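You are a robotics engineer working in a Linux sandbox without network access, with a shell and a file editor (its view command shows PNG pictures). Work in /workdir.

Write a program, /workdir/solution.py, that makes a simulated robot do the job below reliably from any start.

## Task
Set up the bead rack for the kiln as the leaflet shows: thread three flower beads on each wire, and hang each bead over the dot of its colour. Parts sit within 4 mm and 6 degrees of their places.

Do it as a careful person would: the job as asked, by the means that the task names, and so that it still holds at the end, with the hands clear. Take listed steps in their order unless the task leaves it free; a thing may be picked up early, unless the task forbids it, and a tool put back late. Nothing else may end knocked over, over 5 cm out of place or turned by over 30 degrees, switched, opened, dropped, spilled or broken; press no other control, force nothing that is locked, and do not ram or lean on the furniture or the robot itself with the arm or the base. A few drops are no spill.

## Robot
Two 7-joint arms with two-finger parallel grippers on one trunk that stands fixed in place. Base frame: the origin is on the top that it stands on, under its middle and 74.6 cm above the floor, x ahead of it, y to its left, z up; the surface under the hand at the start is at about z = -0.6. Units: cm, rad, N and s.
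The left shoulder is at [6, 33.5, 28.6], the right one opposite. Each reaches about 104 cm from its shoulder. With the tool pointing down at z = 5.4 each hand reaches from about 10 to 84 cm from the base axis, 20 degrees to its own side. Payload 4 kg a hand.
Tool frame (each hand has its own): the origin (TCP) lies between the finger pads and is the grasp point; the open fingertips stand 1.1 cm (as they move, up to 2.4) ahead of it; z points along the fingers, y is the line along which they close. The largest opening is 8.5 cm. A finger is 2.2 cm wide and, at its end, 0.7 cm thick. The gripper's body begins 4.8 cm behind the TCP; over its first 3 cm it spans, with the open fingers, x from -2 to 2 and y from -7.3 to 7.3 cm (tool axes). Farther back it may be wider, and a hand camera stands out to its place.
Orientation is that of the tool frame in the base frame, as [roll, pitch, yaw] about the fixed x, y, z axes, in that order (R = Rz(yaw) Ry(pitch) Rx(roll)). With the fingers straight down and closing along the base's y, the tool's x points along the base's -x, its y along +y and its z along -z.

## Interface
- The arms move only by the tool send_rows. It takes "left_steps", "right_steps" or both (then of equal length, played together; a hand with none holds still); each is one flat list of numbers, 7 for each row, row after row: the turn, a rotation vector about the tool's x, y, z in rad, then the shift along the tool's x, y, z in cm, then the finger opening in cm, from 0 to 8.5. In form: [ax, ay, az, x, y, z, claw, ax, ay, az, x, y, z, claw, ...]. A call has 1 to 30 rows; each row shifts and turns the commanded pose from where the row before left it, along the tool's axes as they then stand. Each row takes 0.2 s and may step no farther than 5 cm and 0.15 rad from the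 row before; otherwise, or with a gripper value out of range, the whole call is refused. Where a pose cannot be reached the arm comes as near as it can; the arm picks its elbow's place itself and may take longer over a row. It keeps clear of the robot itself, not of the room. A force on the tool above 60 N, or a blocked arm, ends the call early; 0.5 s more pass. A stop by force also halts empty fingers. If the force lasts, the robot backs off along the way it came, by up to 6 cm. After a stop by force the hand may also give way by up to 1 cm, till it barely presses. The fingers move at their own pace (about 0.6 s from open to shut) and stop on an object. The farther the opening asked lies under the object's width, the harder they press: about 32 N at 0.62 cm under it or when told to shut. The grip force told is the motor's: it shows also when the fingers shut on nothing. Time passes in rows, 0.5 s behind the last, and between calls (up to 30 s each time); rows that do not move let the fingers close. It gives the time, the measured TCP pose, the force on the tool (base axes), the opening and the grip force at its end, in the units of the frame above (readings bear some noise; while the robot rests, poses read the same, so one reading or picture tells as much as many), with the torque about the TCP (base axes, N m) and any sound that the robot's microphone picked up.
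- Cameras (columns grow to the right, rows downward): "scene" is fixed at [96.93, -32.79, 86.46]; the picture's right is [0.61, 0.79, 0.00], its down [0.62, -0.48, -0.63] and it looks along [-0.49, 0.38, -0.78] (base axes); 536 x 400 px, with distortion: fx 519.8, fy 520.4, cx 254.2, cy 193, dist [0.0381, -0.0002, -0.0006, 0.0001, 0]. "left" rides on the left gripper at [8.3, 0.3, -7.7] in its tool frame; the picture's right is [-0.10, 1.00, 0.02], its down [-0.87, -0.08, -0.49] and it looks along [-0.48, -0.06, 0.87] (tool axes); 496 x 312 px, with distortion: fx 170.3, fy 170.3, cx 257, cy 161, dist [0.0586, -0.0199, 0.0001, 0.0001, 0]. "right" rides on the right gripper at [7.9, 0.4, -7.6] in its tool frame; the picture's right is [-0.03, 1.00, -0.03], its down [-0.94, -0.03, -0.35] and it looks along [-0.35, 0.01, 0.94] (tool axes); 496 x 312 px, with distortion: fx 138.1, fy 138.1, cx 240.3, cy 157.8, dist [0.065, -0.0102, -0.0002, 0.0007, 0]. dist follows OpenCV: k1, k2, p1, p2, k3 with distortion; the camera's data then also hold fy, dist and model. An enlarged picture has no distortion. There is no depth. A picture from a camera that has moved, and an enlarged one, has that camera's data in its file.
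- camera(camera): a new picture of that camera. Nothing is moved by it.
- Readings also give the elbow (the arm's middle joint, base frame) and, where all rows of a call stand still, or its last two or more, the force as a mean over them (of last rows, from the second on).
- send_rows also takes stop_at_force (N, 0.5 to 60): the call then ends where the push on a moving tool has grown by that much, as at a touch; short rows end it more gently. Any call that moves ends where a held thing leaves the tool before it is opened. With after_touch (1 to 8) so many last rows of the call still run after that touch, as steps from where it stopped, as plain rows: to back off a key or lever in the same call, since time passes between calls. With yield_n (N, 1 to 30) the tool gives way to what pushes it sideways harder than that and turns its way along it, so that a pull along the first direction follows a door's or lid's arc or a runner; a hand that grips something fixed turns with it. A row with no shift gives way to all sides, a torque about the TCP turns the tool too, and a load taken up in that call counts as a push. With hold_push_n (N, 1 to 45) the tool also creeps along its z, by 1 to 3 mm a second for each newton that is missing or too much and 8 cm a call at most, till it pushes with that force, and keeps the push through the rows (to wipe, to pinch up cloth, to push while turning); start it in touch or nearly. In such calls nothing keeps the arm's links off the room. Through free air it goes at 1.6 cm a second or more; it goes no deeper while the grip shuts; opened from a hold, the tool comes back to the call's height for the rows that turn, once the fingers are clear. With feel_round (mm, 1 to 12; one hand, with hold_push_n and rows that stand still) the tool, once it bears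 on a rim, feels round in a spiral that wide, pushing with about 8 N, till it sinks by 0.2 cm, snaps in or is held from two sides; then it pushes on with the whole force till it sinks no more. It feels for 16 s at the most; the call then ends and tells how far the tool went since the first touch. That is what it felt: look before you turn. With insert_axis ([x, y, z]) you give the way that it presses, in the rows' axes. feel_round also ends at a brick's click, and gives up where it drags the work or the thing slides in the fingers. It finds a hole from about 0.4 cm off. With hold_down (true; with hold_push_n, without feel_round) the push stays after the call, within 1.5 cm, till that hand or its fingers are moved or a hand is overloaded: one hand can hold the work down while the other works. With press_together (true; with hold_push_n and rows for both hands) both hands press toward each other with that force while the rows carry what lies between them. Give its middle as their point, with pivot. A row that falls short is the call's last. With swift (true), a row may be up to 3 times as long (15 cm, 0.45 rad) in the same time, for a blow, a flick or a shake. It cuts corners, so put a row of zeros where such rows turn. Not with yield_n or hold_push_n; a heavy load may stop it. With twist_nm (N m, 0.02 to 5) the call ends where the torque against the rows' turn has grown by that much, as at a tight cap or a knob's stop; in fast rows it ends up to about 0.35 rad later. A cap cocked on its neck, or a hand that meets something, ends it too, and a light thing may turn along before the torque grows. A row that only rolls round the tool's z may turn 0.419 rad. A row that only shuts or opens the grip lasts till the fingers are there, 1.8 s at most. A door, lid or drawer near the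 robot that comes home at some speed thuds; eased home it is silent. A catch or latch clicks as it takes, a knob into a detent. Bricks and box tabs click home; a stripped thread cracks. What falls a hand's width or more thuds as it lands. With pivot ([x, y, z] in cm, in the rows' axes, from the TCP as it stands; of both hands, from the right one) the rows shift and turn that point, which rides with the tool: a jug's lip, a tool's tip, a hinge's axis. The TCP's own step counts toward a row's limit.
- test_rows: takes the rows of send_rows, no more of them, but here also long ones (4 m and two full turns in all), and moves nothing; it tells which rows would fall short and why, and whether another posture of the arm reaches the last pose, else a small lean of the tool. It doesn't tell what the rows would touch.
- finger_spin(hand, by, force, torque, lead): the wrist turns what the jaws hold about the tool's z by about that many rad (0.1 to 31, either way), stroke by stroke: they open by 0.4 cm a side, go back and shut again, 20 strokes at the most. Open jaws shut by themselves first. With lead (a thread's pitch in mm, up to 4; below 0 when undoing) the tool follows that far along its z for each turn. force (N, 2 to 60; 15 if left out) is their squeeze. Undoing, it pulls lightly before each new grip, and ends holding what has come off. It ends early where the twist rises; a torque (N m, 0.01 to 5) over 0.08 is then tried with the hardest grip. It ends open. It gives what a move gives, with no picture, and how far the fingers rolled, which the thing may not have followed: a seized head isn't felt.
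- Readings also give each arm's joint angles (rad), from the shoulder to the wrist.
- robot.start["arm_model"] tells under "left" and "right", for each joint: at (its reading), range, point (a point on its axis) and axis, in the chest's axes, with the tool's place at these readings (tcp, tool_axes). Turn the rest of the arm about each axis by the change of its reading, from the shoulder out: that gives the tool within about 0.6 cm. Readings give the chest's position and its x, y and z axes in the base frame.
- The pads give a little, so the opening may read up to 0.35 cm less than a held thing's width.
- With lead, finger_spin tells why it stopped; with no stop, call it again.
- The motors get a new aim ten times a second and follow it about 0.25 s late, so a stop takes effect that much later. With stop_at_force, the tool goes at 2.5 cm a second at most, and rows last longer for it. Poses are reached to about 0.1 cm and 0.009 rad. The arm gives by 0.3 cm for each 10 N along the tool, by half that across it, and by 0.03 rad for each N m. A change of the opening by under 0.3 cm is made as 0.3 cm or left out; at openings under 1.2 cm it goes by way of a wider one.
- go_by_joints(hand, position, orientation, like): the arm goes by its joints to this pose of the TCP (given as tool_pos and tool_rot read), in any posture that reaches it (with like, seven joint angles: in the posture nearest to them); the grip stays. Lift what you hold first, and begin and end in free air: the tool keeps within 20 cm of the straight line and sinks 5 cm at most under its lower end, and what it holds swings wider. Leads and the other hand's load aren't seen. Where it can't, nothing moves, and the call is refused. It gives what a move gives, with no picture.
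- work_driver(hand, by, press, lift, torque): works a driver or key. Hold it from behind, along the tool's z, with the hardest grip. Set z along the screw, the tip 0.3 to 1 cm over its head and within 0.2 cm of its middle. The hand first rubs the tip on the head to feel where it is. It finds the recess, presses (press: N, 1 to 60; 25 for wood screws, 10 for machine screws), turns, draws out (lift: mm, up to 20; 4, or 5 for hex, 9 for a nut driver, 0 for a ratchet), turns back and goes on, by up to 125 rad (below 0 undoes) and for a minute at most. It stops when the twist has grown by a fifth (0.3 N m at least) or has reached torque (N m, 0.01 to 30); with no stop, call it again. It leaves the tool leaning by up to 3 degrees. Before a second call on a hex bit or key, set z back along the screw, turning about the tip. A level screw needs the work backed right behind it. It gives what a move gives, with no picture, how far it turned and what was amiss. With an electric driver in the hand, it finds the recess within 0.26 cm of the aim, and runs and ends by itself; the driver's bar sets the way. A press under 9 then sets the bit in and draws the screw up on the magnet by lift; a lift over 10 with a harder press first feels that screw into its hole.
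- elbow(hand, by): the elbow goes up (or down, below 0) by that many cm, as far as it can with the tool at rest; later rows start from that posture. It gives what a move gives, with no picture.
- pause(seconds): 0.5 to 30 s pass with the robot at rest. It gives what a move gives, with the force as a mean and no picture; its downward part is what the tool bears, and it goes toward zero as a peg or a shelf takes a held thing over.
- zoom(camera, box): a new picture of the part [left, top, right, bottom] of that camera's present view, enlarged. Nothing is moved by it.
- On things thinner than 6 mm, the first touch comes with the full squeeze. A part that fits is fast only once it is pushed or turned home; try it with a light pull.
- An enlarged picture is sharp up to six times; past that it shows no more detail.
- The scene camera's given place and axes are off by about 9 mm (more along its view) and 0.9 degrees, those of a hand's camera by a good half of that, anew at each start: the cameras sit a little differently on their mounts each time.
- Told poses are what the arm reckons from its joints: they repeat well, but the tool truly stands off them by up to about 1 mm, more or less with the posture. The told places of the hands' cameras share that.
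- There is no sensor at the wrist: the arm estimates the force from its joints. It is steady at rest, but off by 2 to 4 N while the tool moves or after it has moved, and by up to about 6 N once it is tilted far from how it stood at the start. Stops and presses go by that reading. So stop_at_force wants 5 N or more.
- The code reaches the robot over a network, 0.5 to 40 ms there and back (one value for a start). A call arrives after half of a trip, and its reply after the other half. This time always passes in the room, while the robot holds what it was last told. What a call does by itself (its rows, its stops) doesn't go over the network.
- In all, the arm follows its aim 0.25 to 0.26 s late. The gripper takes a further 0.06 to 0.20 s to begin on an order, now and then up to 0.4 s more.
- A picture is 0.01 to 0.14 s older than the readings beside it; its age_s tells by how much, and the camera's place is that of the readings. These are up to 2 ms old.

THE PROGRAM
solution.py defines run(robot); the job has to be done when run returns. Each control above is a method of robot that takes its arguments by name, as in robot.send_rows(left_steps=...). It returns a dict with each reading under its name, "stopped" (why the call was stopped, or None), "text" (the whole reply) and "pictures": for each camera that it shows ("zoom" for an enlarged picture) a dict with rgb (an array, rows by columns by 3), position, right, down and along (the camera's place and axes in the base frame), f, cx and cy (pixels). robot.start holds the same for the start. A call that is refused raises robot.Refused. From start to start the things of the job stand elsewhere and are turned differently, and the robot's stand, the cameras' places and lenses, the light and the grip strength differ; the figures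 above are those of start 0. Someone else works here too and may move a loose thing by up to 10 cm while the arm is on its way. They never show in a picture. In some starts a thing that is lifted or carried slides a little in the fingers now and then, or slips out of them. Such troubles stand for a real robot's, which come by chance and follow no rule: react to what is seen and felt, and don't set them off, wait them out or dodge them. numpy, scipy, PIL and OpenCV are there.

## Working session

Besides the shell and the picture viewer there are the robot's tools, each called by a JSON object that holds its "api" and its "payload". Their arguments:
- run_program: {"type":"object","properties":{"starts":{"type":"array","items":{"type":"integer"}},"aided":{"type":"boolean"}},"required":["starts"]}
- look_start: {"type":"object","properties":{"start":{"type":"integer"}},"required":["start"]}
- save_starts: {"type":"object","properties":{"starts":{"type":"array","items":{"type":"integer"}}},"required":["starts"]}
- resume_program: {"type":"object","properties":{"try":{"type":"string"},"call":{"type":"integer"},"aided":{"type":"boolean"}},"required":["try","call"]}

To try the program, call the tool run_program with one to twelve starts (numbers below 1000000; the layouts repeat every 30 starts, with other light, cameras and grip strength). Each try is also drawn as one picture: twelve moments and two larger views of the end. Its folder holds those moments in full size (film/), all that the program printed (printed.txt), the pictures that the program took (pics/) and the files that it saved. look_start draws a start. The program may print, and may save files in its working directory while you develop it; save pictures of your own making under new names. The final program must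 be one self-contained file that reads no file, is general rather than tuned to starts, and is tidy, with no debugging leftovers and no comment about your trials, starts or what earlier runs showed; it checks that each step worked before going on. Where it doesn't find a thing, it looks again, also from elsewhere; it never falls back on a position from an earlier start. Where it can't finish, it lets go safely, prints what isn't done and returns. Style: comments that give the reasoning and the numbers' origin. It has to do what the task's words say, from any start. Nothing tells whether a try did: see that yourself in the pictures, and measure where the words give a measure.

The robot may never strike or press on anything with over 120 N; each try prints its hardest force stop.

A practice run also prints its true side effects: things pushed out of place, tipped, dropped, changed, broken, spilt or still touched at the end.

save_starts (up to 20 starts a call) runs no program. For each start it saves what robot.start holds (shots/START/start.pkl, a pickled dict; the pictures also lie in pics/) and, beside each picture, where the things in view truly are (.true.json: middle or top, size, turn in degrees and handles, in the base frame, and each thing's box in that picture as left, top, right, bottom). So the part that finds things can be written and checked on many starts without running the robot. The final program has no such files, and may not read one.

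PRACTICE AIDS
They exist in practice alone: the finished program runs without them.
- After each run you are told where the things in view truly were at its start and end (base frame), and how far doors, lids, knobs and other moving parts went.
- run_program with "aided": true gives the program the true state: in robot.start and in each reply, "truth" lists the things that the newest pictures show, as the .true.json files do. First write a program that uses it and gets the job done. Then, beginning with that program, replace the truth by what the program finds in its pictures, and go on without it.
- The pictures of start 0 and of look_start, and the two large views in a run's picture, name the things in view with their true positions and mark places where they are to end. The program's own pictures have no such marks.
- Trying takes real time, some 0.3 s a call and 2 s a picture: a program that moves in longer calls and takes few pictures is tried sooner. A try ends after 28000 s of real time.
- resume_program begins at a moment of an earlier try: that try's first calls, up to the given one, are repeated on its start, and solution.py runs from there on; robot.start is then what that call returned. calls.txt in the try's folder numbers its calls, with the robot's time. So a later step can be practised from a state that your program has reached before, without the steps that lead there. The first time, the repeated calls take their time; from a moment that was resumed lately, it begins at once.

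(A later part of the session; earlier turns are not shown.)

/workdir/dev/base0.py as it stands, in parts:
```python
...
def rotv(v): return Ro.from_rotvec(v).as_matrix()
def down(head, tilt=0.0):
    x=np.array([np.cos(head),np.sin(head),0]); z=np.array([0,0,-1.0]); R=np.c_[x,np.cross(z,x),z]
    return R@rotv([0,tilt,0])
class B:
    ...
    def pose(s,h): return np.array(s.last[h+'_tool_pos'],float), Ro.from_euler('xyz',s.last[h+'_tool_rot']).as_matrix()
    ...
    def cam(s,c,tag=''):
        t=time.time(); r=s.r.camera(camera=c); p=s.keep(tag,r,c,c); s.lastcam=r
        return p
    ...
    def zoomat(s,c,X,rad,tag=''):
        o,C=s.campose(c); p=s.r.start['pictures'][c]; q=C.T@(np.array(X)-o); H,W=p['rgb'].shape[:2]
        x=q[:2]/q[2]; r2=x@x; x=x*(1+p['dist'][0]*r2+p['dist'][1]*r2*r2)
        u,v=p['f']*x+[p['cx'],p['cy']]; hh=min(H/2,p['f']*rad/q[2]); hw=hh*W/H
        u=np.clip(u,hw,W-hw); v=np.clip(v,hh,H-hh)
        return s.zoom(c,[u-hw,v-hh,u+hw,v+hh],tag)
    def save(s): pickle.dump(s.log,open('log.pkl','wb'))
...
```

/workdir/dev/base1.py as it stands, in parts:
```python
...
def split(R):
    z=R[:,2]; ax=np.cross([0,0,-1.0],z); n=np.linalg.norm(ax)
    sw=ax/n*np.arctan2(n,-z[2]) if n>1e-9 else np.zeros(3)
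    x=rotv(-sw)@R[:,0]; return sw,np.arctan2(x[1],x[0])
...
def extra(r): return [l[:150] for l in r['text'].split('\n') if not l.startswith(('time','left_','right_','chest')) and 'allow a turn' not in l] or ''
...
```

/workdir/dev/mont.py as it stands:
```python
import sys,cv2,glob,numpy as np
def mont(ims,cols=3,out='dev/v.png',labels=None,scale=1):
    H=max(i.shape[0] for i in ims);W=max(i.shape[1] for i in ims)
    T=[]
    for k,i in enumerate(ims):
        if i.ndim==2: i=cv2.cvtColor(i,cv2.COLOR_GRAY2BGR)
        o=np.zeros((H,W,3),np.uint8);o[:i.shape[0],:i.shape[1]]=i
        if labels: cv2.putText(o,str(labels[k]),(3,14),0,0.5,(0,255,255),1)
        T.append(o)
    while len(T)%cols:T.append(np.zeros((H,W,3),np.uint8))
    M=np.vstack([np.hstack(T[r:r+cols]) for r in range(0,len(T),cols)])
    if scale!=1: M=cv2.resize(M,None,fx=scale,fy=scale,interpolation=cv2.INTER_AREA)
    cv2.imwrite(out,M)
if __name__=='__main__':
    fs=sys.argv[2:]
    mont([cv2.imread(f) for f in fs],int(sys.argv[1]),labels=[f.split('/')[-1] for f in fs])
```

View /workdir/dev/v.png

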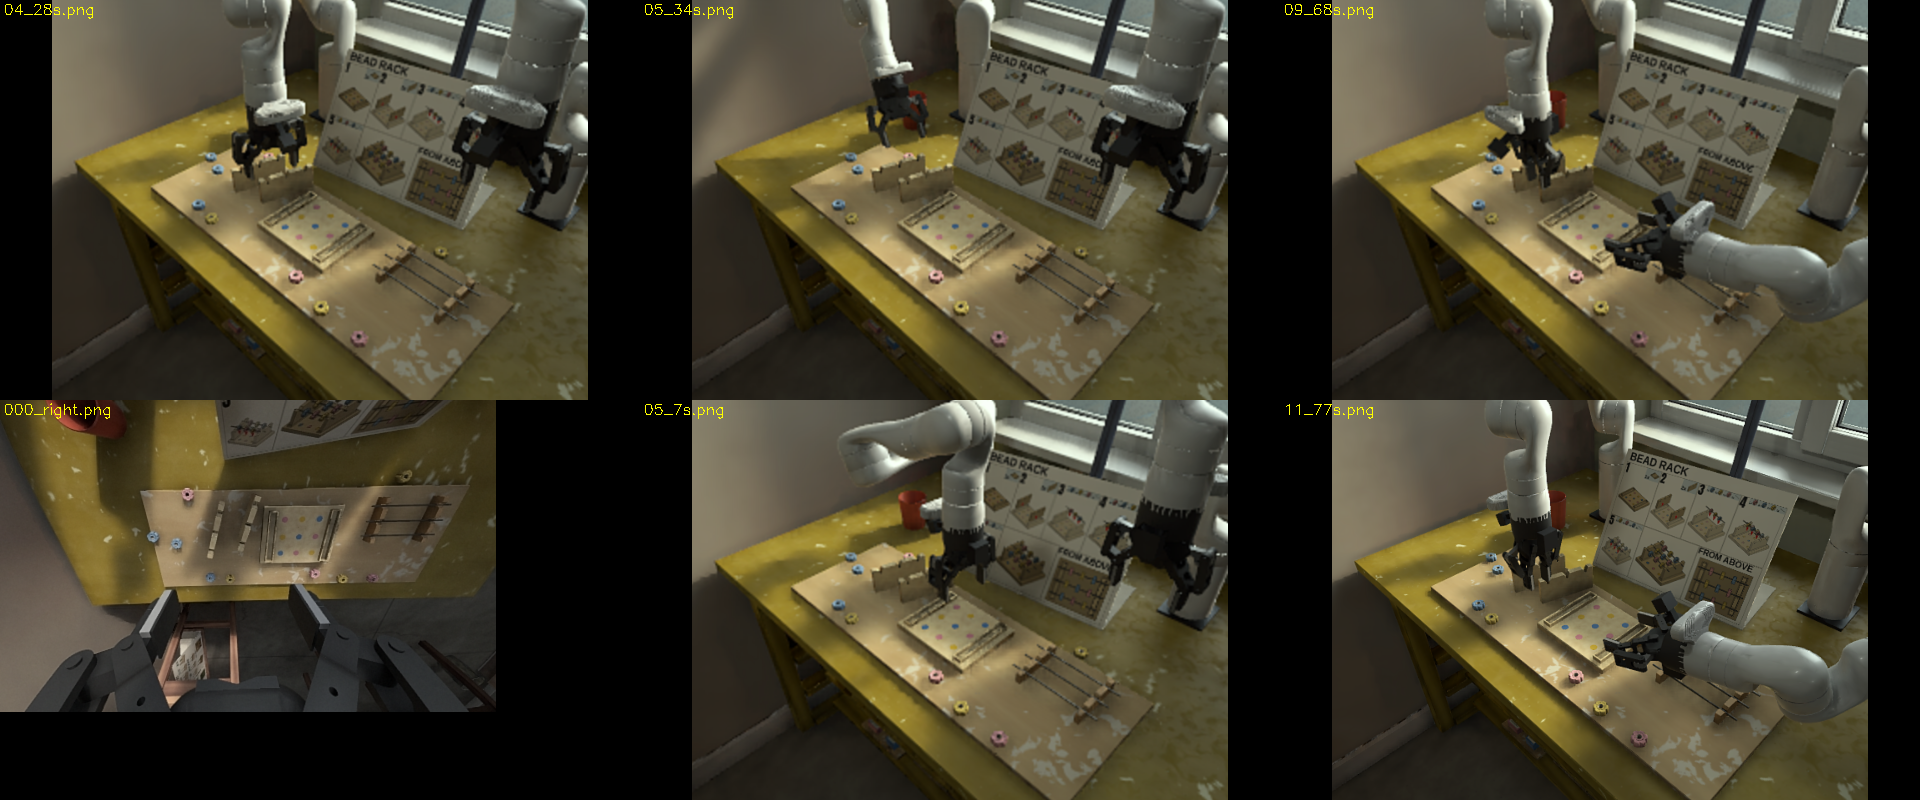

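```bash
cd /workdir
cat > dev/geo.py <<'E'
import pickle,numpy as np,cv2
from scipy.spatial.transform import Rotation as Ro
from scipy.optimize import least_squares
class V:
    def __init__(s,p,fix=np.zeros(6)):
        s.p=p;s.rgb=p['rgb'];C=np.c_[p['right'],p['down'],p['along']];u,_,vt=np.linalg.svd(C);s.C0=u@vt;s.o0=np.array(p['position']);s.set(fix)
    def set(s,fix): s.o=s.o0+s.C0@fix[:3]; s.C=s.C0@Ro.from_rotvec(fix[3:]).as_matrix(); return s
    def proj(s,X):
        q=(X-s.o)@s.C; return q[...,:2]/q[...,2:]*s.p['f']+[s.p['cx'],s.p['cy']]
    def flat(s,o,a,b,ha,hb,res):
        A,Bb=np.meshgrid(np.arange(-ha,ha+1e-9,res),np.arange(-hb,hb+1e-9,res))
        uv=s.proj(np.array(o)+A[...,None]*np.array(a)+Bb[...,None]*np.array(b)).astype(np.float32)
        return cv2.remap(s.rgb,uv[...,0],uv[...,1],cv2.INTER_CUBIC)
E
cat > dev/cal.py <<'E'
import sys;sys.path.insert(0,'dev')
from geo import *
from mont import mont
L=pickle.load(open('runs/007_start4/log.pkl','rb'))
def dots(P):
    u=np.array([np.cos(P[3]),np.sin(P[3]),0]);v=np.array([u[1],-u[0],0])
    return np.array([P[:3]+u*i*P[4]+v*j*P[5] for j in(-1,0,1) for i in(-1,0,1)])
P0=np.array([48.6,-0.2,1.9,np.radians(88),3.6,4.5])
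obs=[]
for p in L:
    if p['tag']!='cal':continue
    w=V(p)
    for k,X in enumerate(dots(P0)):
        for it,h in enumerate((1.7,1.1)):
            im=w.flat(X,[1,0,0],[0,1,0],h,h,0.025).astype(float)+4
            l=np.log(im);c=l-l.mean(2,keepdims=True); d=np.linalg.norm(cv2.GaussianBlur(c-np.median(c,(0,1)),(0,0),1.5),axis=2)
            m=(d>0.5*np.percentile(d,95)).astype(np.uint8);n,lab,st,ce=cv2.connectedComponentsWithStats(m);j=1+st[1:,4].argmax()
            X=X+np.r_[ce[j]*0.025-h,0]
        dia=2*np.sqrt(st[j,4]/np.pi)*0.025
        if im.min()>5: obs.append((p['cam'],w,k,w.proj(X),dia))
print(len(obs),np.percentile([o[4] for o in obs],[0,10,50,90,100]))
fix={}
for cams in (['right'],['left'],['left','right']):
    O=[o for o in obs if o[0] in cams]
    def res(x):
        D=dots(x[:6]); return np.concatenate([w.set(x[6:12] if c=='right' else x[12:18]).proj(D[k])-uv for c,w,k,uv,_ in O]+[x[6:]*0.1])
    r=least_squares(res,np.r_[P0,np.zeros(12)],loss='soft_l1')
    print(cams,np.round(r.x[:6],3),np.degrees(r.x[3]),np.round(r.x[6:],3),'rms',r.fun[:-12].std(),O[0][1].p['f'])
    if len(cams)==1: fix[cams[0]]=r.x[6:12] if cams[0]=='right' else r.x[12:18]; fix['P'+cams[0]]=r.x[:6]
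pickle.dump(fix,open('dev/fix.pkl','wb'))
E
python3 dev/cal.py
```

```text
81 [1.40567017 1.42506739 1.44227428 1.53838682 1.54741272]
['right'] [48.577 -0.125  1.67   1.547  4.428  4.809] 88.61449622915244 [-0.861 -0.141 -0.951  0.004  0.014  0.004  0.     0.     0.     0.
  0.     0.   ] rms 0.4012607297246754 376.7
['left'] [48.667 -0.152  1.902  1.537  4.373  4.753] 88.08514321998187 [-0.    -0.     0.    -0.     0.     0.     0.593  0.413  0.843  0.002
  0.004 -0.009] rms 0.3378397850445231 388.9
['left', 'right'] [48.637 -0.149  1.885  1.539  4.375  4.752] 88.18863259315673 [-0.881  0.285 -0.813  0.025  0.015  0.012  0.535  0.387  0.853  0.001
  0.008 -0.01 ] rms 0.6865344447937693 376.7
```

```bash
cd /workdir; cat > dev/meas.py <<'E'
import sys;sys.path.insert(0,'dev')
from geo import *
from mont import mont
L=pickle.load(open('runs/007_start4/log.pkl','rb'))
fx={'right':np.array([-0.87,-0.141,-0.9,0.004,0.014,0.004]),'left':np.array([0.593,0.413,0.843,0.002,0.004,-0.009])}
S=0.954
def get(tag,k): p=[p for p in L if p['tag']==tag][k]; return V(p,fx[p['cam']])
def grid(w,o,a,b,ha,hb,res,step=1,s=S,gain=1.6):
    im=w.flat(o,np.array(a)*s,np.array(b)*s,ha,hb,res)[...,::-1]; im=np.clip(im*gain,0,255).astype(np.uint8).copy(); g=im.copy()
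    for x in np.arange(-20,20,step): cv2.line(g,(int(round((x+ha)/res)),0),(int(round((x+ha)/res)),2000),(0,0,255) if abs(x)<1e-6 or abs(x/step)%5<1e-6 else (255,255,0)); cv2.line(g,(0,int(round((x+hb)/res))),(2000,int(round((x+hb)/res))),(0,0,255) if abs(x)<1e-6 or abs(x/step)%5<1e-6 else (255,255,0))
    return cv2.addWeighted(im,0.7,g,0.3,0)
a=np.radians(88.1);u=np.array([np.cos(a),np.sin(a),0]);v=np.array([u[1],-u[0],0]);Z=np.array([0,0,1.])
F=np.array([48.667,-0.152,0.4+2.6*S])
A=grid(get('cal',8),F,u,v,11,5,0.025)
A2=grid(get('cal',6),F+u*8*S,v,u,11,2.5,0.025)
a=np.radians(72);n=np.array([np.cos(a),np.sin(a),0]);t=np.array([n[1],-n[0],0])
P=np.array([43.6,-14.3,3.45])
B=grid(get('plate',2),P-n*0.7*S,t,-Z,8,4,0.02)
B2=grid(get('plate',0),P+Z*3.3*S,t,n,8,1.5,0.02)
C=grid(get('bead',0),[61.8,-19.4,1.6],[1,0,0],[0,1,0],1.8,1.8,0.01,0.2)
C2=grid(get('bead',1),[61.8,-19.4,1.6],[1,0,0],[0,1,0],1.8,1.8,0.01,0.2)
D=grid(get('wires',2),[45.6,25.7,2.1],u,v,11,6.5,0.025)
G=grid(get('grip',3),[55,-10,14],[1,0,0],-Z,8,11,0.03,s=1,gain=3)[:480]
G2=grid(get('grip',0),[55,-10,14],[-1,0,0],-Z,11,11,0.03,s=1,gain=3)[:480]
def st(*I):
    W=max(i.shape[1] for i in I); return np.vstack([np.pad(i,((0,2),(0,W-i.shape[1]),(0,0))) for i in I])
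mont([st(A,A2,D),st(B,B2,np.hstack([C,C2]))],2)
cv2.imwrite('dev/v2.png',np.hstack([G,G2]))
E
python3 dev/meas.py
```

```text
(no output)
```

View /workdir/dev/v.png

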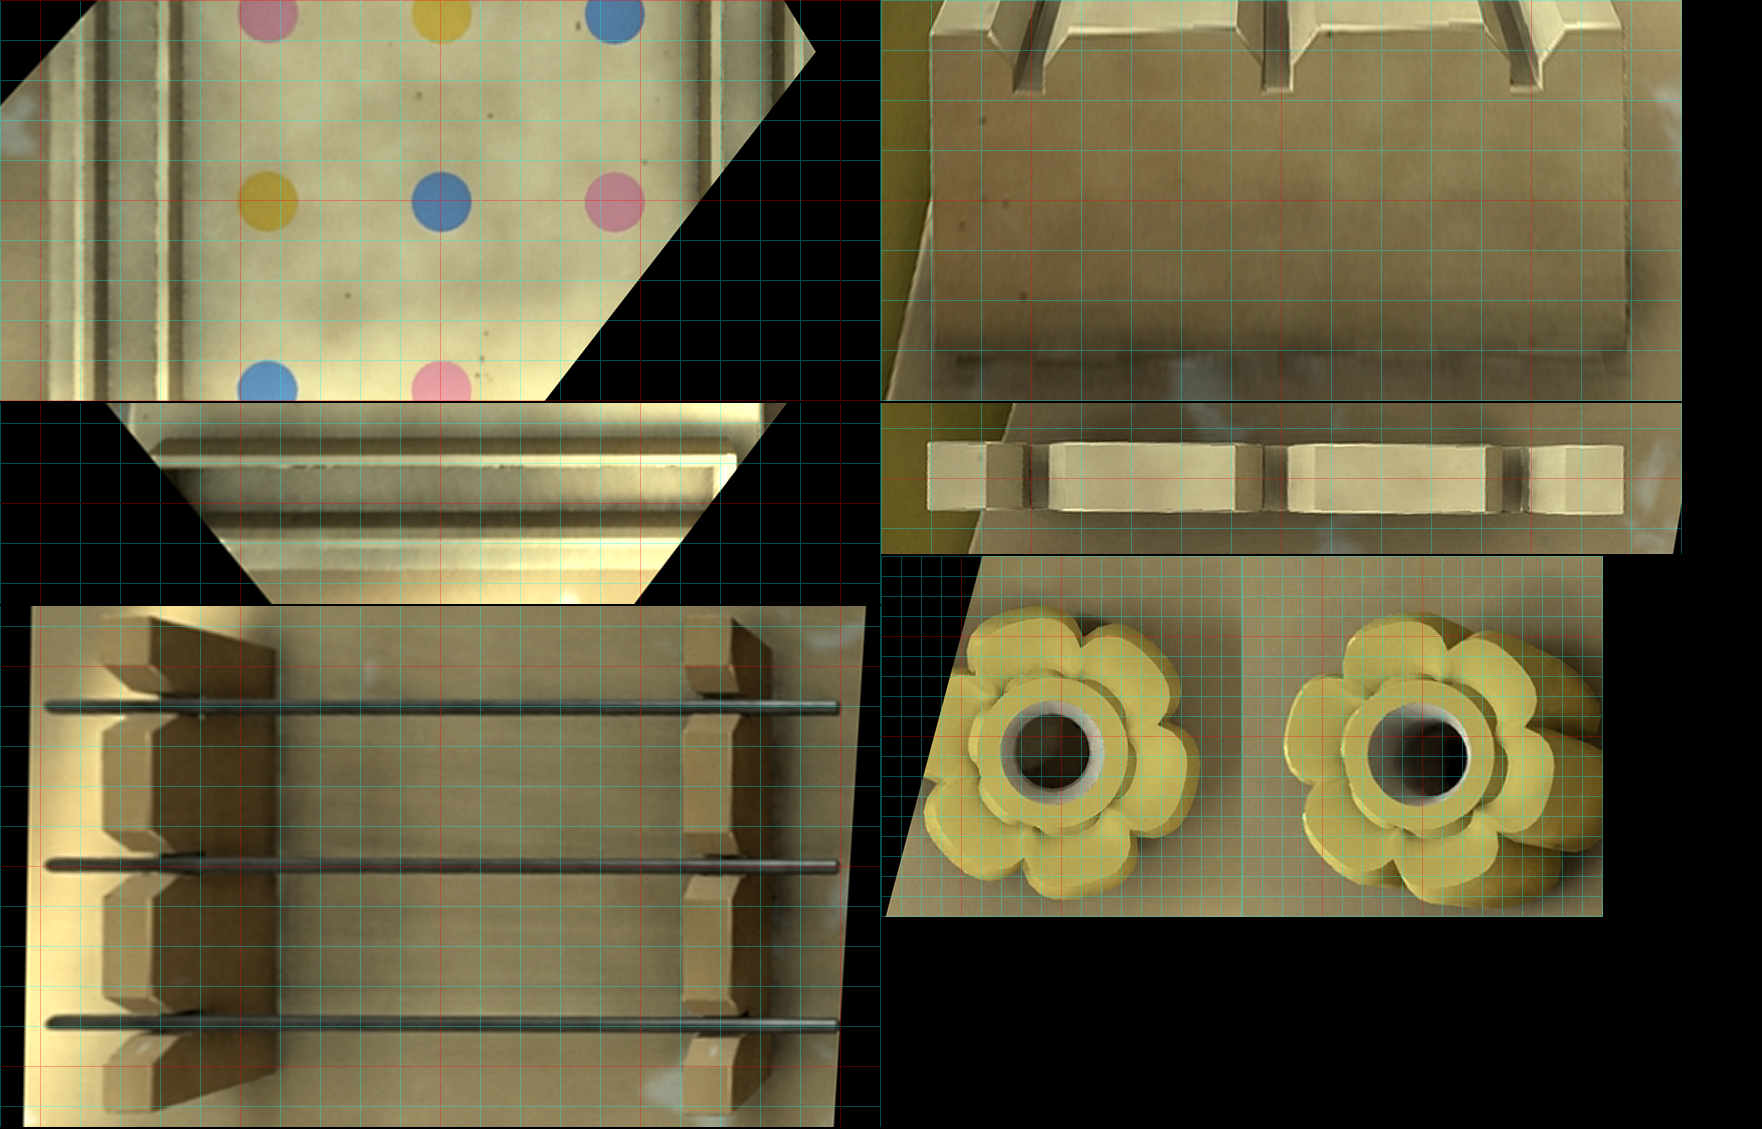

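View /workdir/dev/v2.png

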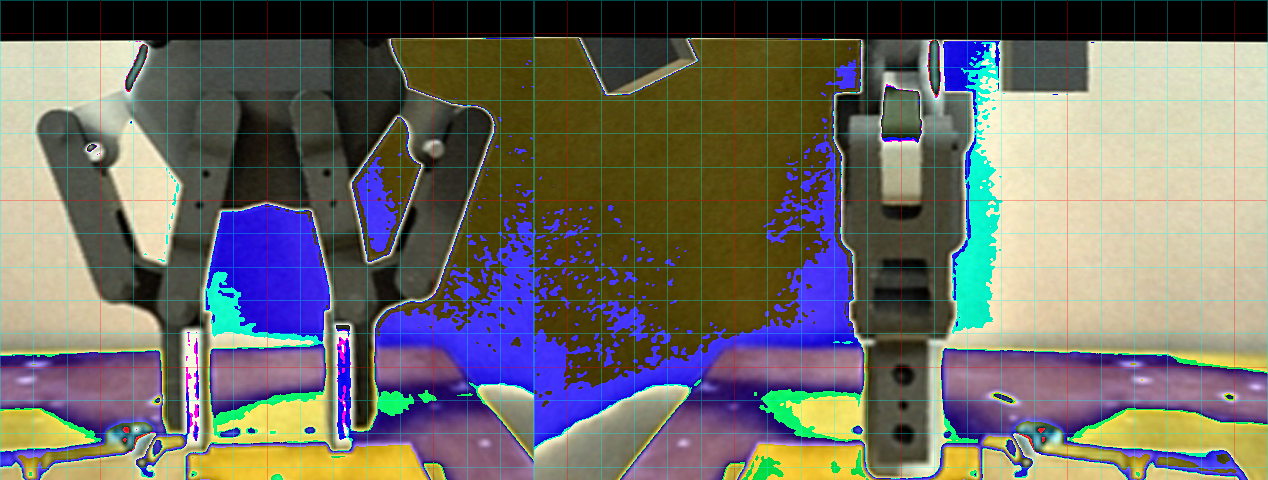

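```bash
cd /workdir
cat > dev/exp.py <<'E'
def run(robot):
    b=B(robot); S=0.954; Z=np.array([0,0,1.])
    a=np.radians(88.1);u=np.array([np.cos(a),np.sin(a),0]);v=np.array([u[1],-u[0],0]); zb=0.39
    F=np.array([48.64,-0.15,zb]); hv=a-np.pi/2; hu=a-np.pi
    def go(h,p,R,op=None,**k): return b.go(h,p,R,op,quiet=True,**k)
    def fine(h,p,R,op=None,**k): go(h,p,R,op,**k); go(h,p,R)
    def grip(h,op):
        b.op[h]=op; b.last=r=robot.send_rows(**{h+'_steps':[0,0,0,0,0,0,op]}); print(h,'grip',op,r[h+'_opening'],r[h+'_grasp_force'],r[h+'_ft_force'],r['time'],extra(r))
    def up(h,dz,**k): p,R=b.pose(h); go(h,p+Z*dz,R,**k)
    def truth(names,near=None):
        r=robot.camera(camera='scene')
        for t in r['truth']:
            c=np.array(t['centre'])
            if any(n in t['name'] for n in names) and np.linalg.norm(c-F)<13: print('   T',t['name'],np.round([(c-F)@u/S,(c-F)@v/S,(c-F)[2]/S],2),t['yaw'],t['tilt'],t['size'])
    go('left',[48,35,25],down(hu)); go('right',[48,-18,20],down(0),0)
    go('right',F+Z*(1.53+2.4+0.8),down(0))
    for i in range(2):
        b.go('right',F+Z*(1.53+2.4-0.8),down(0),step=0.1,stop_at_force=6); print(b.last['right_tool_pos'],b.last['text'][-300:] if i==0 else '')
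        r=robot.pause(seconds=0.5); print(r['right_tool_pos'],r['right_ft_force'])
        b.go('right',F+Z*(1.53+2.4+0.8),down(0))
    up('right',8)
    for P,yaw,su in (([43.6,-14.3],72,8),([45.1,-22.2],73,-8)):
        R=down(np.radians(yaw-90)); g=np.r_[P,zb+6.6*S-1.8+2.4]
        fine('right',g+Z*3,R,2.4); go('right',g,R); grip('right',0); up('right',4)
        t=F+u*su*S+Z*(8.2*S-1.8+2.4)
        go('right',t+Z*2.5,down(hv)); fine('right',t+Z*1.3,down(hv))
        b.go('right',t-Z*0.5,down(hv),step=0.15,stop_at_force=7); print('seat',b.pose('right')[0]-t)
        grip('right',2.4); up('right',4); truth(['plate','foot'])
    go('right',[55,-20,14],down(0))
    W=np.array([41.8,25.8,zb+1.75*S]); R=down(hu); g=W+u*3.2*S+Z*(2.4-0.6)
    fine('left',g+Z*3,R,1.6); go('left',g,R); grip('left',0); up('left',10)
    b.cam('left','held')
    th=np.radians(60); RL=down(hu+0.5,th); w=RL[:,0]; G=np.array([58,10,9.0]); 
    go('left',G-RL[:,2]*1.8+Z*5,RL); b.go('left',G-RL[:,2]*1.8,RL)
    for X,yaw in (([61.8,-19.4],45),([60.9,-25.5],-75),([49.2,-33.6],-173)):
        pl,RL=b.pose('left'); w=RL[:,0]; tip=pl+RL[:,2]*1.8+w*13.2*S
        R=down(np.radians((yaw+30)%60-30)); g=np.r_[X,zb+0.2+2.4]
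        go('right',g+Z*8,R,3.8); fine('right',g+Z*2,R); go('right',g,R); grip('right',0); up('right',12)
        p,R=b.pose('right'); b.zoomat('right',p+R[:,2]*1.9,2.2,'inhand')
        sw,_=split(np.c_[RL[:,2],RL[:,1],-w]); RR=rotv(sw)@down(hu+0.5+np.pi/2)
        go('right',tip+w*6,RR); fine('right',tip+w*3.6,RR); b.zoomat('right',tip,3,'tip')
        b.go('right',tip-w*3.0,RR,step=0.5,stop_at_force=6)
        b.zoomat('scene',tip,12,'thread')
        grip('right',3.8); go('right',tip+w*5,RR); b.cam('left','threaded')
    go('right',[55,-25,18],down(0))
    up('left',5); t=F+u*3.2*S-v*5*S+Z*(7.2*S+1.8)
    go('left',t+Z*4,down(hu),step=2,turn=0.1); fine('left',t+Z*1.5,down(hu)); b.cam('left','lay')
    b.go('left',t+Z*0.1,down(hu),step=0.3); truth(['wire','flower']); grip('left',1.4); up('left',4); truth(['wire','flower','plate'])
    b.cam('left','laid')
    for sg in (1,-1):
        c=F-v*5*S+Z*(7.0*S+2.4-0.6); g=c+u*sg*(1.4*S+0.85)
        fine('left',g+Z*2.5,down(hu),3.4); go('left',g,down(hu)); grip('left',0); 
        b.go('left',g+u*sg*3.2*S+Z*0.1,down(hu),step=0.6); grip('left',3.4); up('left',3); truth(['wire','flower'])
    up('left',4); b.cam('left','laid'); b.zoomat('scene',F+Z*5,9,'end')
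    b.save()
E
cat dev/base0.py dev/base1.py dev/exp.py > solution.py
```

```text
(no output)
```

{"api": "run_program", "payload": {"starts": [4], "aided": true}}

```text
start 4: the program ran to its end; ended at 143 s after 122 calls; force stops 0; side effects: none; picture: runs/008_start4/film.png
truly, at the start (base frame, cm): notched end plate middle [43.6, -14.3, 3.5], turned 72.0 degrees; notched end plate middle [45.1, -22.2, 3.5], turned -107.0 degrees; bead wire middle [41.8, 25.8, 2.1], turned -92.0 degrees; flower bead middle [36.7, -28.4, 1.1], turned 149.0 degrees; flower bead middle [35.4, 23.2, -0.1], turned -102.0 degrees; flower bead middle [47.0, -39.4, 1.1], turned -147.0 degrees; bead wire middle [45.6, 25.7, 2.1], turned -92.0 degrees; flower bead middle [63.5, 15.4, 1.1], turned -23.0 degrees; flower bead middle [49.2, -33.6, 1.1], turned -173.0 degrees; flower bead middle [63.7, 24.6, 1.1], turned -73.0 degrees; bead wire middle [49.5, 25.6, 2.1], turned -92.0 degrees; flower bead middle [60.9, -25.5, 1.1], turned -75.0 degrees; flower bead middle [61.2, 6.6, 1.1], turned 93.0 degrees; flower bead middle [61.8, -19.4, 1.1], turned 45.0 degrees; bead rack foot middle [48.6, -0.2, 1.6], turned 88.0 degrees; bead rack board middle [51.0, -0.3, 1.1], turned 88.0 degrees
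truly, at the end (base frame, cm): notched end plate middle [48.9, 7.4, 5.1], turned 88.0 degrees; notched end plate middle [48.4, -7.9, 5.1], turned -92.0 degrees; bead wire middle [43.9, -1.3, 7.3], turned -92.0 degrees; flower bead middle [36.7, -28.4, 1.1], turned 149.0 degrees; flower bead middle [35.4, 23.2, -0.1], turned -102.0 degrees; flower bead middle [47.0, -39.4, 1.1], turned -147.0 degrees; bead wire middle [45.6, 25.7, 2.1], turned -92.0 degrees; flower bead middle [63.5, 15.4, 1.1], turned -23.0 degrees; flower bead middle [43.8, -2.8, 7.1], turned 178.0 degrees; flower bead middle [63.7, 24.6, 1.1], turned -73.0 degrees; bead wire middle [49.5, 25.6, 2.1], turned -92.0 degrees; flower bead middle [43.9, -1.5, 7.1], turned -2.0 degrees; flower bead middle [61.2, 6.6, 1.1], turned 93.0 degrees; flower bead middle [44.0, 1.1, 7.1], turned -2.0 degrees; bead rack foot middle [48.7, -0.2, 1.6], turned 88.0 degrees; bead rack board middle [51.0, -0.3, 1.1], turned 88.0 degrees
] op 0.36 83.7  
right grip 0 2.77 88.7 [-0.3, -1.0, -0.2] 64.4 
r 14 t=73.9 err [ 0.07 -0.11  0.15] [ 0.002 -0.003  0.004] q [ 0.3  1.  -0.3  0.8 -0.3  1.4  0.1] elbz 50.39 F [1.1, -1.4, 2.7] op 2.77 88.7  
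right grip 3.8 3.82 0.0 [1.4, -2.1, 2.1] 74.8 
right grip 0 2.77 89.0 [0.7, -1.1, 1.4] 82.9 
r 14 t=91.7 err [-0.03  0.1  -0.07] [ 0.002 -0.     0.002] q [ 0.3  1.  -0.3  0.8 -0.3  1.4  0.1] elbz 50.9 F [2.0, -1.9, 1.1] op 2.77 89.0  
right grip 3.8 3.82 0.0 [0.1, -2.4, 1.5] 92.8 
right grip 0 2.63 88.3 [0.3, -2.2, 1.5] 101.8 
r 14 t=110.3 err [ 0.   -0.01 -0.08] [-0.003 -0.002  0.003] q [ 0.3  1.  -0.3  0.8 -0.3  1.4  0.1] elbz 50.49 F [-0.2, -2.1, 1.9] op 2.63 89.3  
right grip 3.8 3.82 0.0 [-0.4, -2.0, 1.9] 111.2 
l 5 t=122.0 err [-0.06 -0.01  0.  ] [ 0.001 -0.002 -0.002] q [ 0.7  0.7  0.1  1.7 -0.1  0.8  1. ] elbz 61.9 F [0.9, 0.8, 0.0] op 0.36 83.1  
   T bead wire [-0.12 -5.07  7.35] -92.0 16 [19.1, 0.4, 0.4]
   T flower bead [-1.48 -5.13  7.14] 178.0 90 [2.8, 2.6, 1.3]
   T flower bead [-0.12 -5.07  7.14] 0.0 90 [2.8, 2.6, 1.3]
   T flower bead [ 1.25 -5.01  7.14] -3.0 90 [2.8, 2.6, 1.3]
left grip 1.4 1.4 0.1 [0.7, 1.1, 0.2] 123.5 
   T notched end plate [8.02 0.01 4.94] 88.0 0 [1.3, 13.4, 6.3]
   T notched end plate [-8.02  0.01  4.94] -92.0 0 [1.3, 13.4, 6.3]
   T bead wire [-0.01 -5.08  7.24] -92.0 15 [19.1, 0.4, 0.4]
   T flower bead [-1.48 -5.13  7.03] 178.0 90 [2.8, 2.6, 1.3]
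   T flower bead [-0.12 -5.07  7.03] -2.0 90 [2.8, 2.6, 1.3]
   T flower bead [ 1.25 -5.01  7.03] -2.0 90 [2.8, 2.6, 1.3]
left grip 0 2.77 88.9 [-0.7, -0.5, 0.8] 128.6 
l 6 t=130.3 err [ 0.   -0.03  0.  ] [ 0.001 -0.    -0.005] q [ 0.7  0.6  0.1  1.7 -0.1  0.8  1. ] elbz 62.31 F [-0.7, -0.5, 0.9] op 2.77 88.2  
left grip 3.4 3.38 0.5 [-0.6, -0.4, 0.9] 131.2 
   T bead wire [ 1.88 -5.03  7.24] -92.0 15 [19.1, 0.4, 0.4]
   T flower bead [ 0.2  -5.08  7.03] 178.0 90 [2.8, 2.6, 1.3]
   T flower bead [ 1.67 -4.92  7.03] -2.0 90 [2.8, 2.6, 1.3]
   T flower bead [ 4.4  -5.01  7.03] -1.0 90 [2.8, 2.6, 1.3]
left grip 0 0.36 83.3 [1.3, 1.4, 2.7] 138.0 
l 6 t=139.7 err [ 0.08 -0.    0.1 ] [0.002 0.004 0.   ] q [ 0.8  0.8  0.1  1.5 -0.1  0.9  0.9] elbz 59.31 F [-1.5, 4.1, 3.6] op 0.36 83.5  
left grip 3.4 3.38 0.1 [-1.6, 2.1, -1.0] 141.2 
   T bead wire [-1.37 -4.93  7.24] -92.0 15 [19.1, 0.4, 0.4]
   T flower bead [-2.94 -4.98  7.03] 178.0 90 [2.8, 2.6, 1.3]
   T flower bead [-1.58 -4.92  7.03] -2.0 90 [2.8, 2.6, 1.3]
   T flower bead [ 1.15 -4.9   7.03] -2.0 90 [2.8, 2.6, 1.3]
```

```bash
cd /workdir; head -32 runs/008_start4/printed.txt | cut -c1-420; python3 dev/mont.py 3 $(ls runs/008_start4/pics/*.png | grep -v -e 000_ -e scene | sed -n '1,5p;13,17p' | sed 7d)
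```

```text
r 16 t=13.9 err [ 0.07 -0.04  0.71] [-0.002  0.004  0.003] q [ 0.6  0.8 -0.   1.5  0.   0.8 -0.7] elbz 56.9 F [0.5, -1.4, 0.9] op 0.0 70.9 stopped in row 13 (right hand): the force on the tool changed by as much as was asked; the commanded pose now lies on the row's line, as far along as the tool got ["stopped in row 13 (right hand): the force on the tool changed by as much as was asked; the commanded pose now lies o
[48.71, -0.19, 4.23] bout the tool's z of: [3.142, -4.538]
chest position: [-0.0, 0.01, 28.58]
chest axes: [[1.0, 0.0, 0.0], [0.0, 1.0, 0.0], [0.0, 0.0, 1.0]]
stopped in row 13 (right hand): the force on the tool changed by as much as was asked; the commanded pose now lies on the row's line, as far along as the tool got
[48.73, -0.18, 4.23] [0.7, -1.1, 0.3]
r 1 t=16.3 err [ 0.03 -0.04 -0.12] [ 0.006 -0.002 -0.005] q [ 0.6  0.8 -0.   1.5  0.   0.8 -0.7] elbz 57.28 F [1.1, -1.8, -0.5] op 0.0 70.5  
r 15 t=19.1 err [ 0.03 -0.02  0.74] [ 0.006 -0.002 -0.005] q [ 0.6  0.8 -0.   1.5  0.   0.8 -0.7] elbz 56.9 F [-0.2, -1.2, 1.5] op 0.0 71.0 stopped in row 11 (right hand): the force on the tool changed by as much as was asked; the commanded pose now lies on the row's line, as far along as the tool got ["stopped in row 11 (right hand): the force on the tool changed by as much as was asked; the commanded pose now lies 
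[48.67, -0.17, 4.26] 
[48.67, -0.17, 4.26] [-0.2, -1.1, 1.1]
r 1 t=20.8 err [-0.07  0.03 -0.02] [-0.008 -0.002  0.004] q [ 0.6  0.8 -0.   1.5  0.   0.8 -0.7] elbz 57.31 F [1.5, -0.5, -0.3] op 0.0 70.7  
right grip 0 1.33 88.2 [0.3, -1.5, 1.1] 25.5 
r 14 t=32.9 err [0.02 0.13 0.49] [-0.004  0.007  0.002] q [ 0.8  0.9 -0.   1.2  0.   1.  -0.8] elbz 55.89 F [0.1, -1.6, 0.8] op 1.33 88.9 stopped in row 14 (right hand): the force on the tool changed by as much as was asked; the commanded pose now lies on the row's line, as far along as the tool got ["stopped in row 14 (right hand): the force on the tool changed by as much as was asked; the commanded pose now lies on
seat [ 0.01695968  0.13219595 -0.0128    ]
right grip 2.4 2.38 0.1 [0.5, -1.5, -0.3] 33.8 
   T notched end plate [8.03 0.11 4.94] 88.0 0 [1.3, 13.4, 6.3]
   T bead rack foot [-0.05  0.06  1.27] 88.0 0 [20.0, 16.2, 2.5]
right grip 0 1.33 88.6 [-0.1, 0.5, 1.3] 39.1 
r 12 t=45.8 err [0.11 0.08 0.52] [-0.004  0.    -0.005] q [ 0.5  0.7 -0.   1.6  0.   0.8 -0.6] elbz 61.19 F [0.1, -0.5, 1.6] op 1.33 88.8 stopped in row 12 (right hand): the force on the tool changed by as much as was asked; the commanded pose now lies on the row's line, as far along as the tool got ["stopped in row 12 (right hand): the force on the tool changed by as much as was asked; the commanded pose now lies on
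seat [0.11304032 0.07780405 0.0172    ]
right grip 2.4 2.38 0.1 [-0.1, -0.6, 1.2] 46.9 
   T notched end plate [8.03 0.11 4.94] 88.0 0 [1.3, 13.4, 6.3]
   T notched end plate [-8.02  0.01  4.94] -92.0 0 [1.3, 13.4, 6.3]
   T bead rack foot [-0.05  0.06  1.27] 88.0 0 [20.0, 16.2, 2.5]
left grip 0 0.36 83.6 [0.6, 0.4, -0.6] 53.9 
l 2 t=59.1 err [0.09 0.1  0.  ] [-0.002  0.002 -0.002] q [-0.8  1.3 -1.1  2.  -0.4 -0.1  1.9] elbz 39.59 F [-1.4, -0.2, 0.9] op 0.36 83.7  
right grip 0 2.77 88.7 [-0.3, -1.0, -0.2] 64.4 
r 14 t=73.9 err [ 0.07 -0.11  0.15] [ 0.002 -0.003  0.004] q [ 0.3  1.  -0.3  0.8 -0.3  1.4  0.1] elbz 50.39 F [1.1, -1.4, 2.7] op 2.77 88.7  
right grip 3.8 3.82 0.0 [1.4, -2.1, 2.1] 74.8 
right grip 0 2.77 89.0 [0.7, -1.1, 1.4] 82.9 
r 14 t=91.7 err [-0.03  0.1  -0.07] [ 0.002 -0.     0.002] q [ 0.3  1.  -0.3  0.8 -0.3  1.4  0.1] elbz 50.9 F [2.0, -1.9, 1.1] op 2.77 89.0  
right grip 3.8 3.82 0.0 [0.1, -2.4, 1.5] 92.8 
```

View /workdir/dev/v.png

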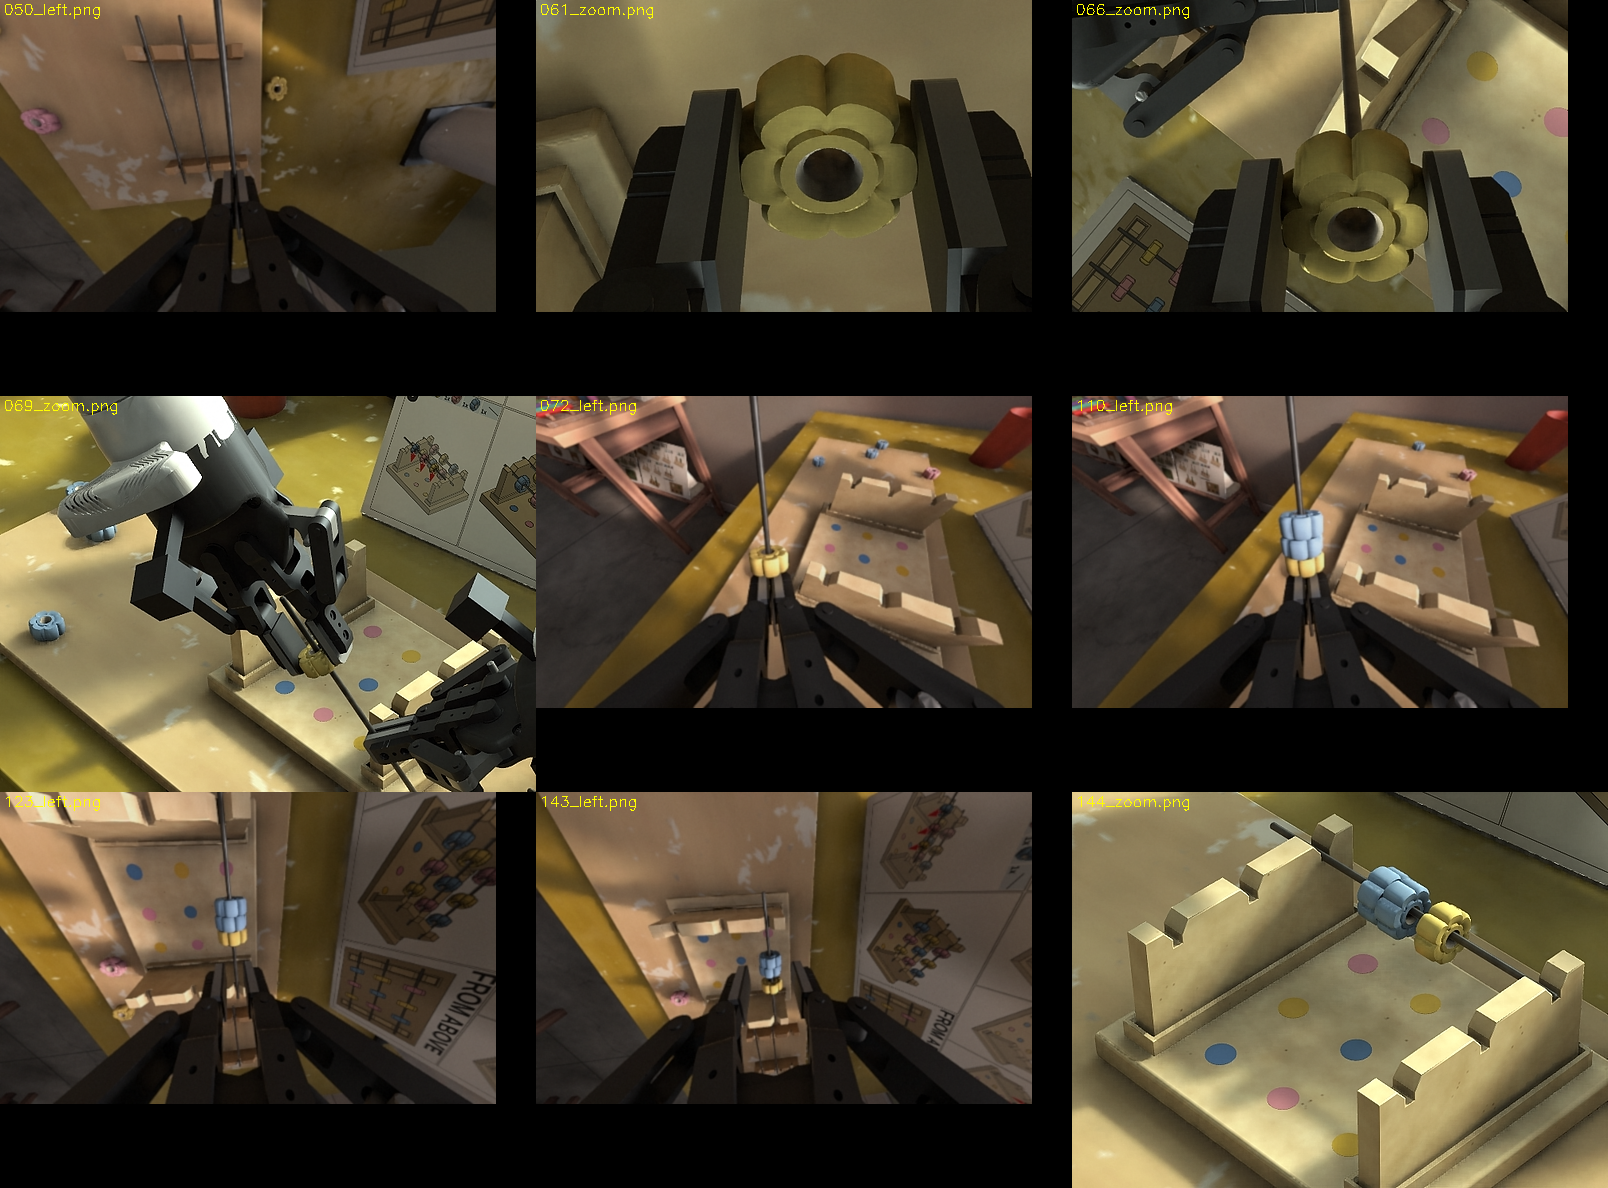

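```bash
cd /workdir; sed -n '96,106p' runs/008_start4/calls.txt; cp dev/exp.py dev/exp_full.py; python3 - <<'E'
s=open('dev/exp.py').read()
s=s[:s.index("    go('left',[48,35,25]")]+'''
    def state():
        r=robot.camera(camera='scene'); o={'wire':[],'flower':[]}
        for t in r['truth']:
            c=np.array(t['centre'])
            for n in o:
                if n in t['name'] and np.linalg.norm(c-F)<11 and c[2]>5: o[n].append((round(float((c-F)@u),2),t['yaw'],t['tilt']))
        return o['wire'][0][0],sorted(o['flower'])
    b.op['left']=3.4
    w0,bs=state()
    for k,(lift,side) in enumerate([(.2,0),(.2,0),(.2,0),(.1,0),(.3,0),(.4,0),(.2,.1),(.2,-.1),(.2,.2),(.2,-.2),(0,0),(.2,0)]):
        i=0 if k%2 else 2; sg=i-1
        c=F-v*5*S+Z*(7.0*S+2.4-0.6)+v*side; g=c+u*(bs[i][0]+sg*0.85); to=sg*(4.4 if (k//2)%2==0 else 2.4)
        fine('left',g+Z*2.5,down(hu),3.4); go('left',g,down(hu)); grip('left',2.2); p0=b.pose('left')[0]
        go('left',g+Z*lift,down(hu)); p1=b.pose('left')[0]
        go('left',g+u*(to-bs[i][0])+Z*lift,down(hu),step=0.6); p2=b.pose('left')[0]; go('left',b.pose('left')[0],down(hu),3.4); up('left',3)
        w1,bs=state(); print(lift,side,'dz',np.round([(p-g)[2] for p in(p0,p1,p2)],2),'dv',np.round([(p-g)@v for p in(p0,p1,p2)],2),'wire moved %.2f'%(w1-w0),to,bs); w0=w1
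        if abs(w1)>1.4: break
'''
open('dev/exp.py','w').write(s.replace("print(h,'grip',op,r[h+'_opening'],r[h+'_grasp_force'],r[h+'_ft_force'],r['time'],extra(r))","print(r[h+'_opening'],r[h+'_grasp_force'],end=' ')"))
E
cat dev/base0.py dev/base1.py dev/exp.py > solution.py
```

```text
96 120.4 s send_rows
97 120.4 s camera
98 122.0 s send_rows
99 122.0 s camera
100 123.5 s send_rows
101 124.2 s send_rows
102 124.2 s camera
103 124.2 s camera
104 125.4 s send_rows
105 126.1 s send_rows
106 127.5 s send_rows
```

{"api": "resume_program", "payload": {"try": "008_start4", "call": 101, "aided": true}}

```text
start 4: the program ran to its end; ended at 155 s after 37 calls; force stops 0; side effects: the hand isn't clear of br bead22; picture: runs/009_start4/film.png
truly, at the start (base frame, cm): notched end plate middle [43.6, -14.3, 3.5], turned 72.0 degrees; notched end plate middle [45.1, -22.2, 3.5], turned -107.0 degrees; bead wire middle [41.8, 25.8, 2.1], turned -92.0 degrees; flower bead middle [36.7, -28.4, 1.1], turned 149.0 degrees; flower bead middle [35.4, 23.2, -0.1], turned -102.0 degrees; flower bead middle [47.0, -39.4, 1.1], turned -147.0 degrees; bead wire middle [45.6, 25.7, 2.1], turned -92.0 degrees; flower bead middle [63.5, 15.4, 1.1], turned -23.0 degrees; flower bead middle [49.2, -33.6, 1.1], turned -173.0 degrees; flower bead middle [63.7, 24.6, 1.1], turned -73.0 degrees; bead wire middle [49.5, 25.6, 2.1], turned -92.0 degrees; flower bead middle [60.9, -25.5, 1.1], turned -75.0 degrees; flower bead middle [61.2, 6.6, 1.1], turned 93.0 degrees; flower bead middle [61.8, -19.4, 1.1], turned 45.0 degrees; bead rack foot middle [48.6, -0.2, 1.6], turned 88.0 degrees; bead rack board middle [51.0, -0.3, 1.1], turned 88.0 degrees
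truly, at the end (base frame, cm): notched end plate middle [48.9, 7.5, 5.1], turned 88.0 degrees; notched end plate middle [48.3, -7.7, 5.1], turned -92.0 degrees; bead wire middle [43.8, 2.1, 7.3], turned -92.0 degrees; flower bead middle [36.7, -28.4, 1.1], turned 149.0 degrees; flower bead middle [35.4, 23.2, -0.1], turned -102.0 degrees; flower bead middle [47.0, -39.4, 1.1], turned -147.0 degrees; bead wire middle [45.6, 25.7, 2.1], turned -92.0 degrees; flower bead middle [63.5, 15.4, 1.1], turned -23.0 degrees; flower bead middle [43.7, -2.3, 7.1], turned 179.0 degrees; flower bead middle [63.7, 24.6, 1.1], turned -73.0 degrees; bead wire middle [49.5, 25.6, 2.1], turned -92.0 degrees; flower bead middle [43.9, 2.1, 7.1], turned -2.0 degrees; flower bead middle [61.2, 6.6, 1.1], turned 93.0 degrees; flower bead middle [43.9, 4.6, 7.1], turned -2.0 degrees; bead rack foot middle [48.7, -0.2, 1.6], turned 88.0 degrees; bead rack board middle [51.0, -0.3, 1.1], turned 88.0 degrees
2.77 51.9 0.2 0 dz [-0.02  0.18  0.22] dv [-0.06  0.01 -0.01] wire moved 0.00 4.4 [(-1.41, 178.0, 90), (-0.11, -2.0, 90), (4.49, -2.0, 90)]
2.77 51.5 0.2 0 dz [0.03 0.24 0.1 ] dv [ 0.05 -0.04  0.  ] wire moved -0.10 -4.4 [(-4.51, 178.0, 90), (-0.11, -2.0, 90), (4.49, -2.0, 90)]
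2.63 42.2 0.2 0 dz [-0.01  0.2   0.2 ] dv [ 0.03  0.04 -0.  ] wire moved 0.00 2.4 [(-4.51, 178.0, 90), (-0.11, -2.0, 90), (2.39, -2.0, 90)]
2.77 51.6 0.1 0 dz [0.09 0.11 0.09] dv [ 0.02  0.04 -0.04] wire moved 2.20 -2.4 [(-2.31, 179.0, 90), (2.09, -2.0, 90), (4.59, -2.0, 90)]
```

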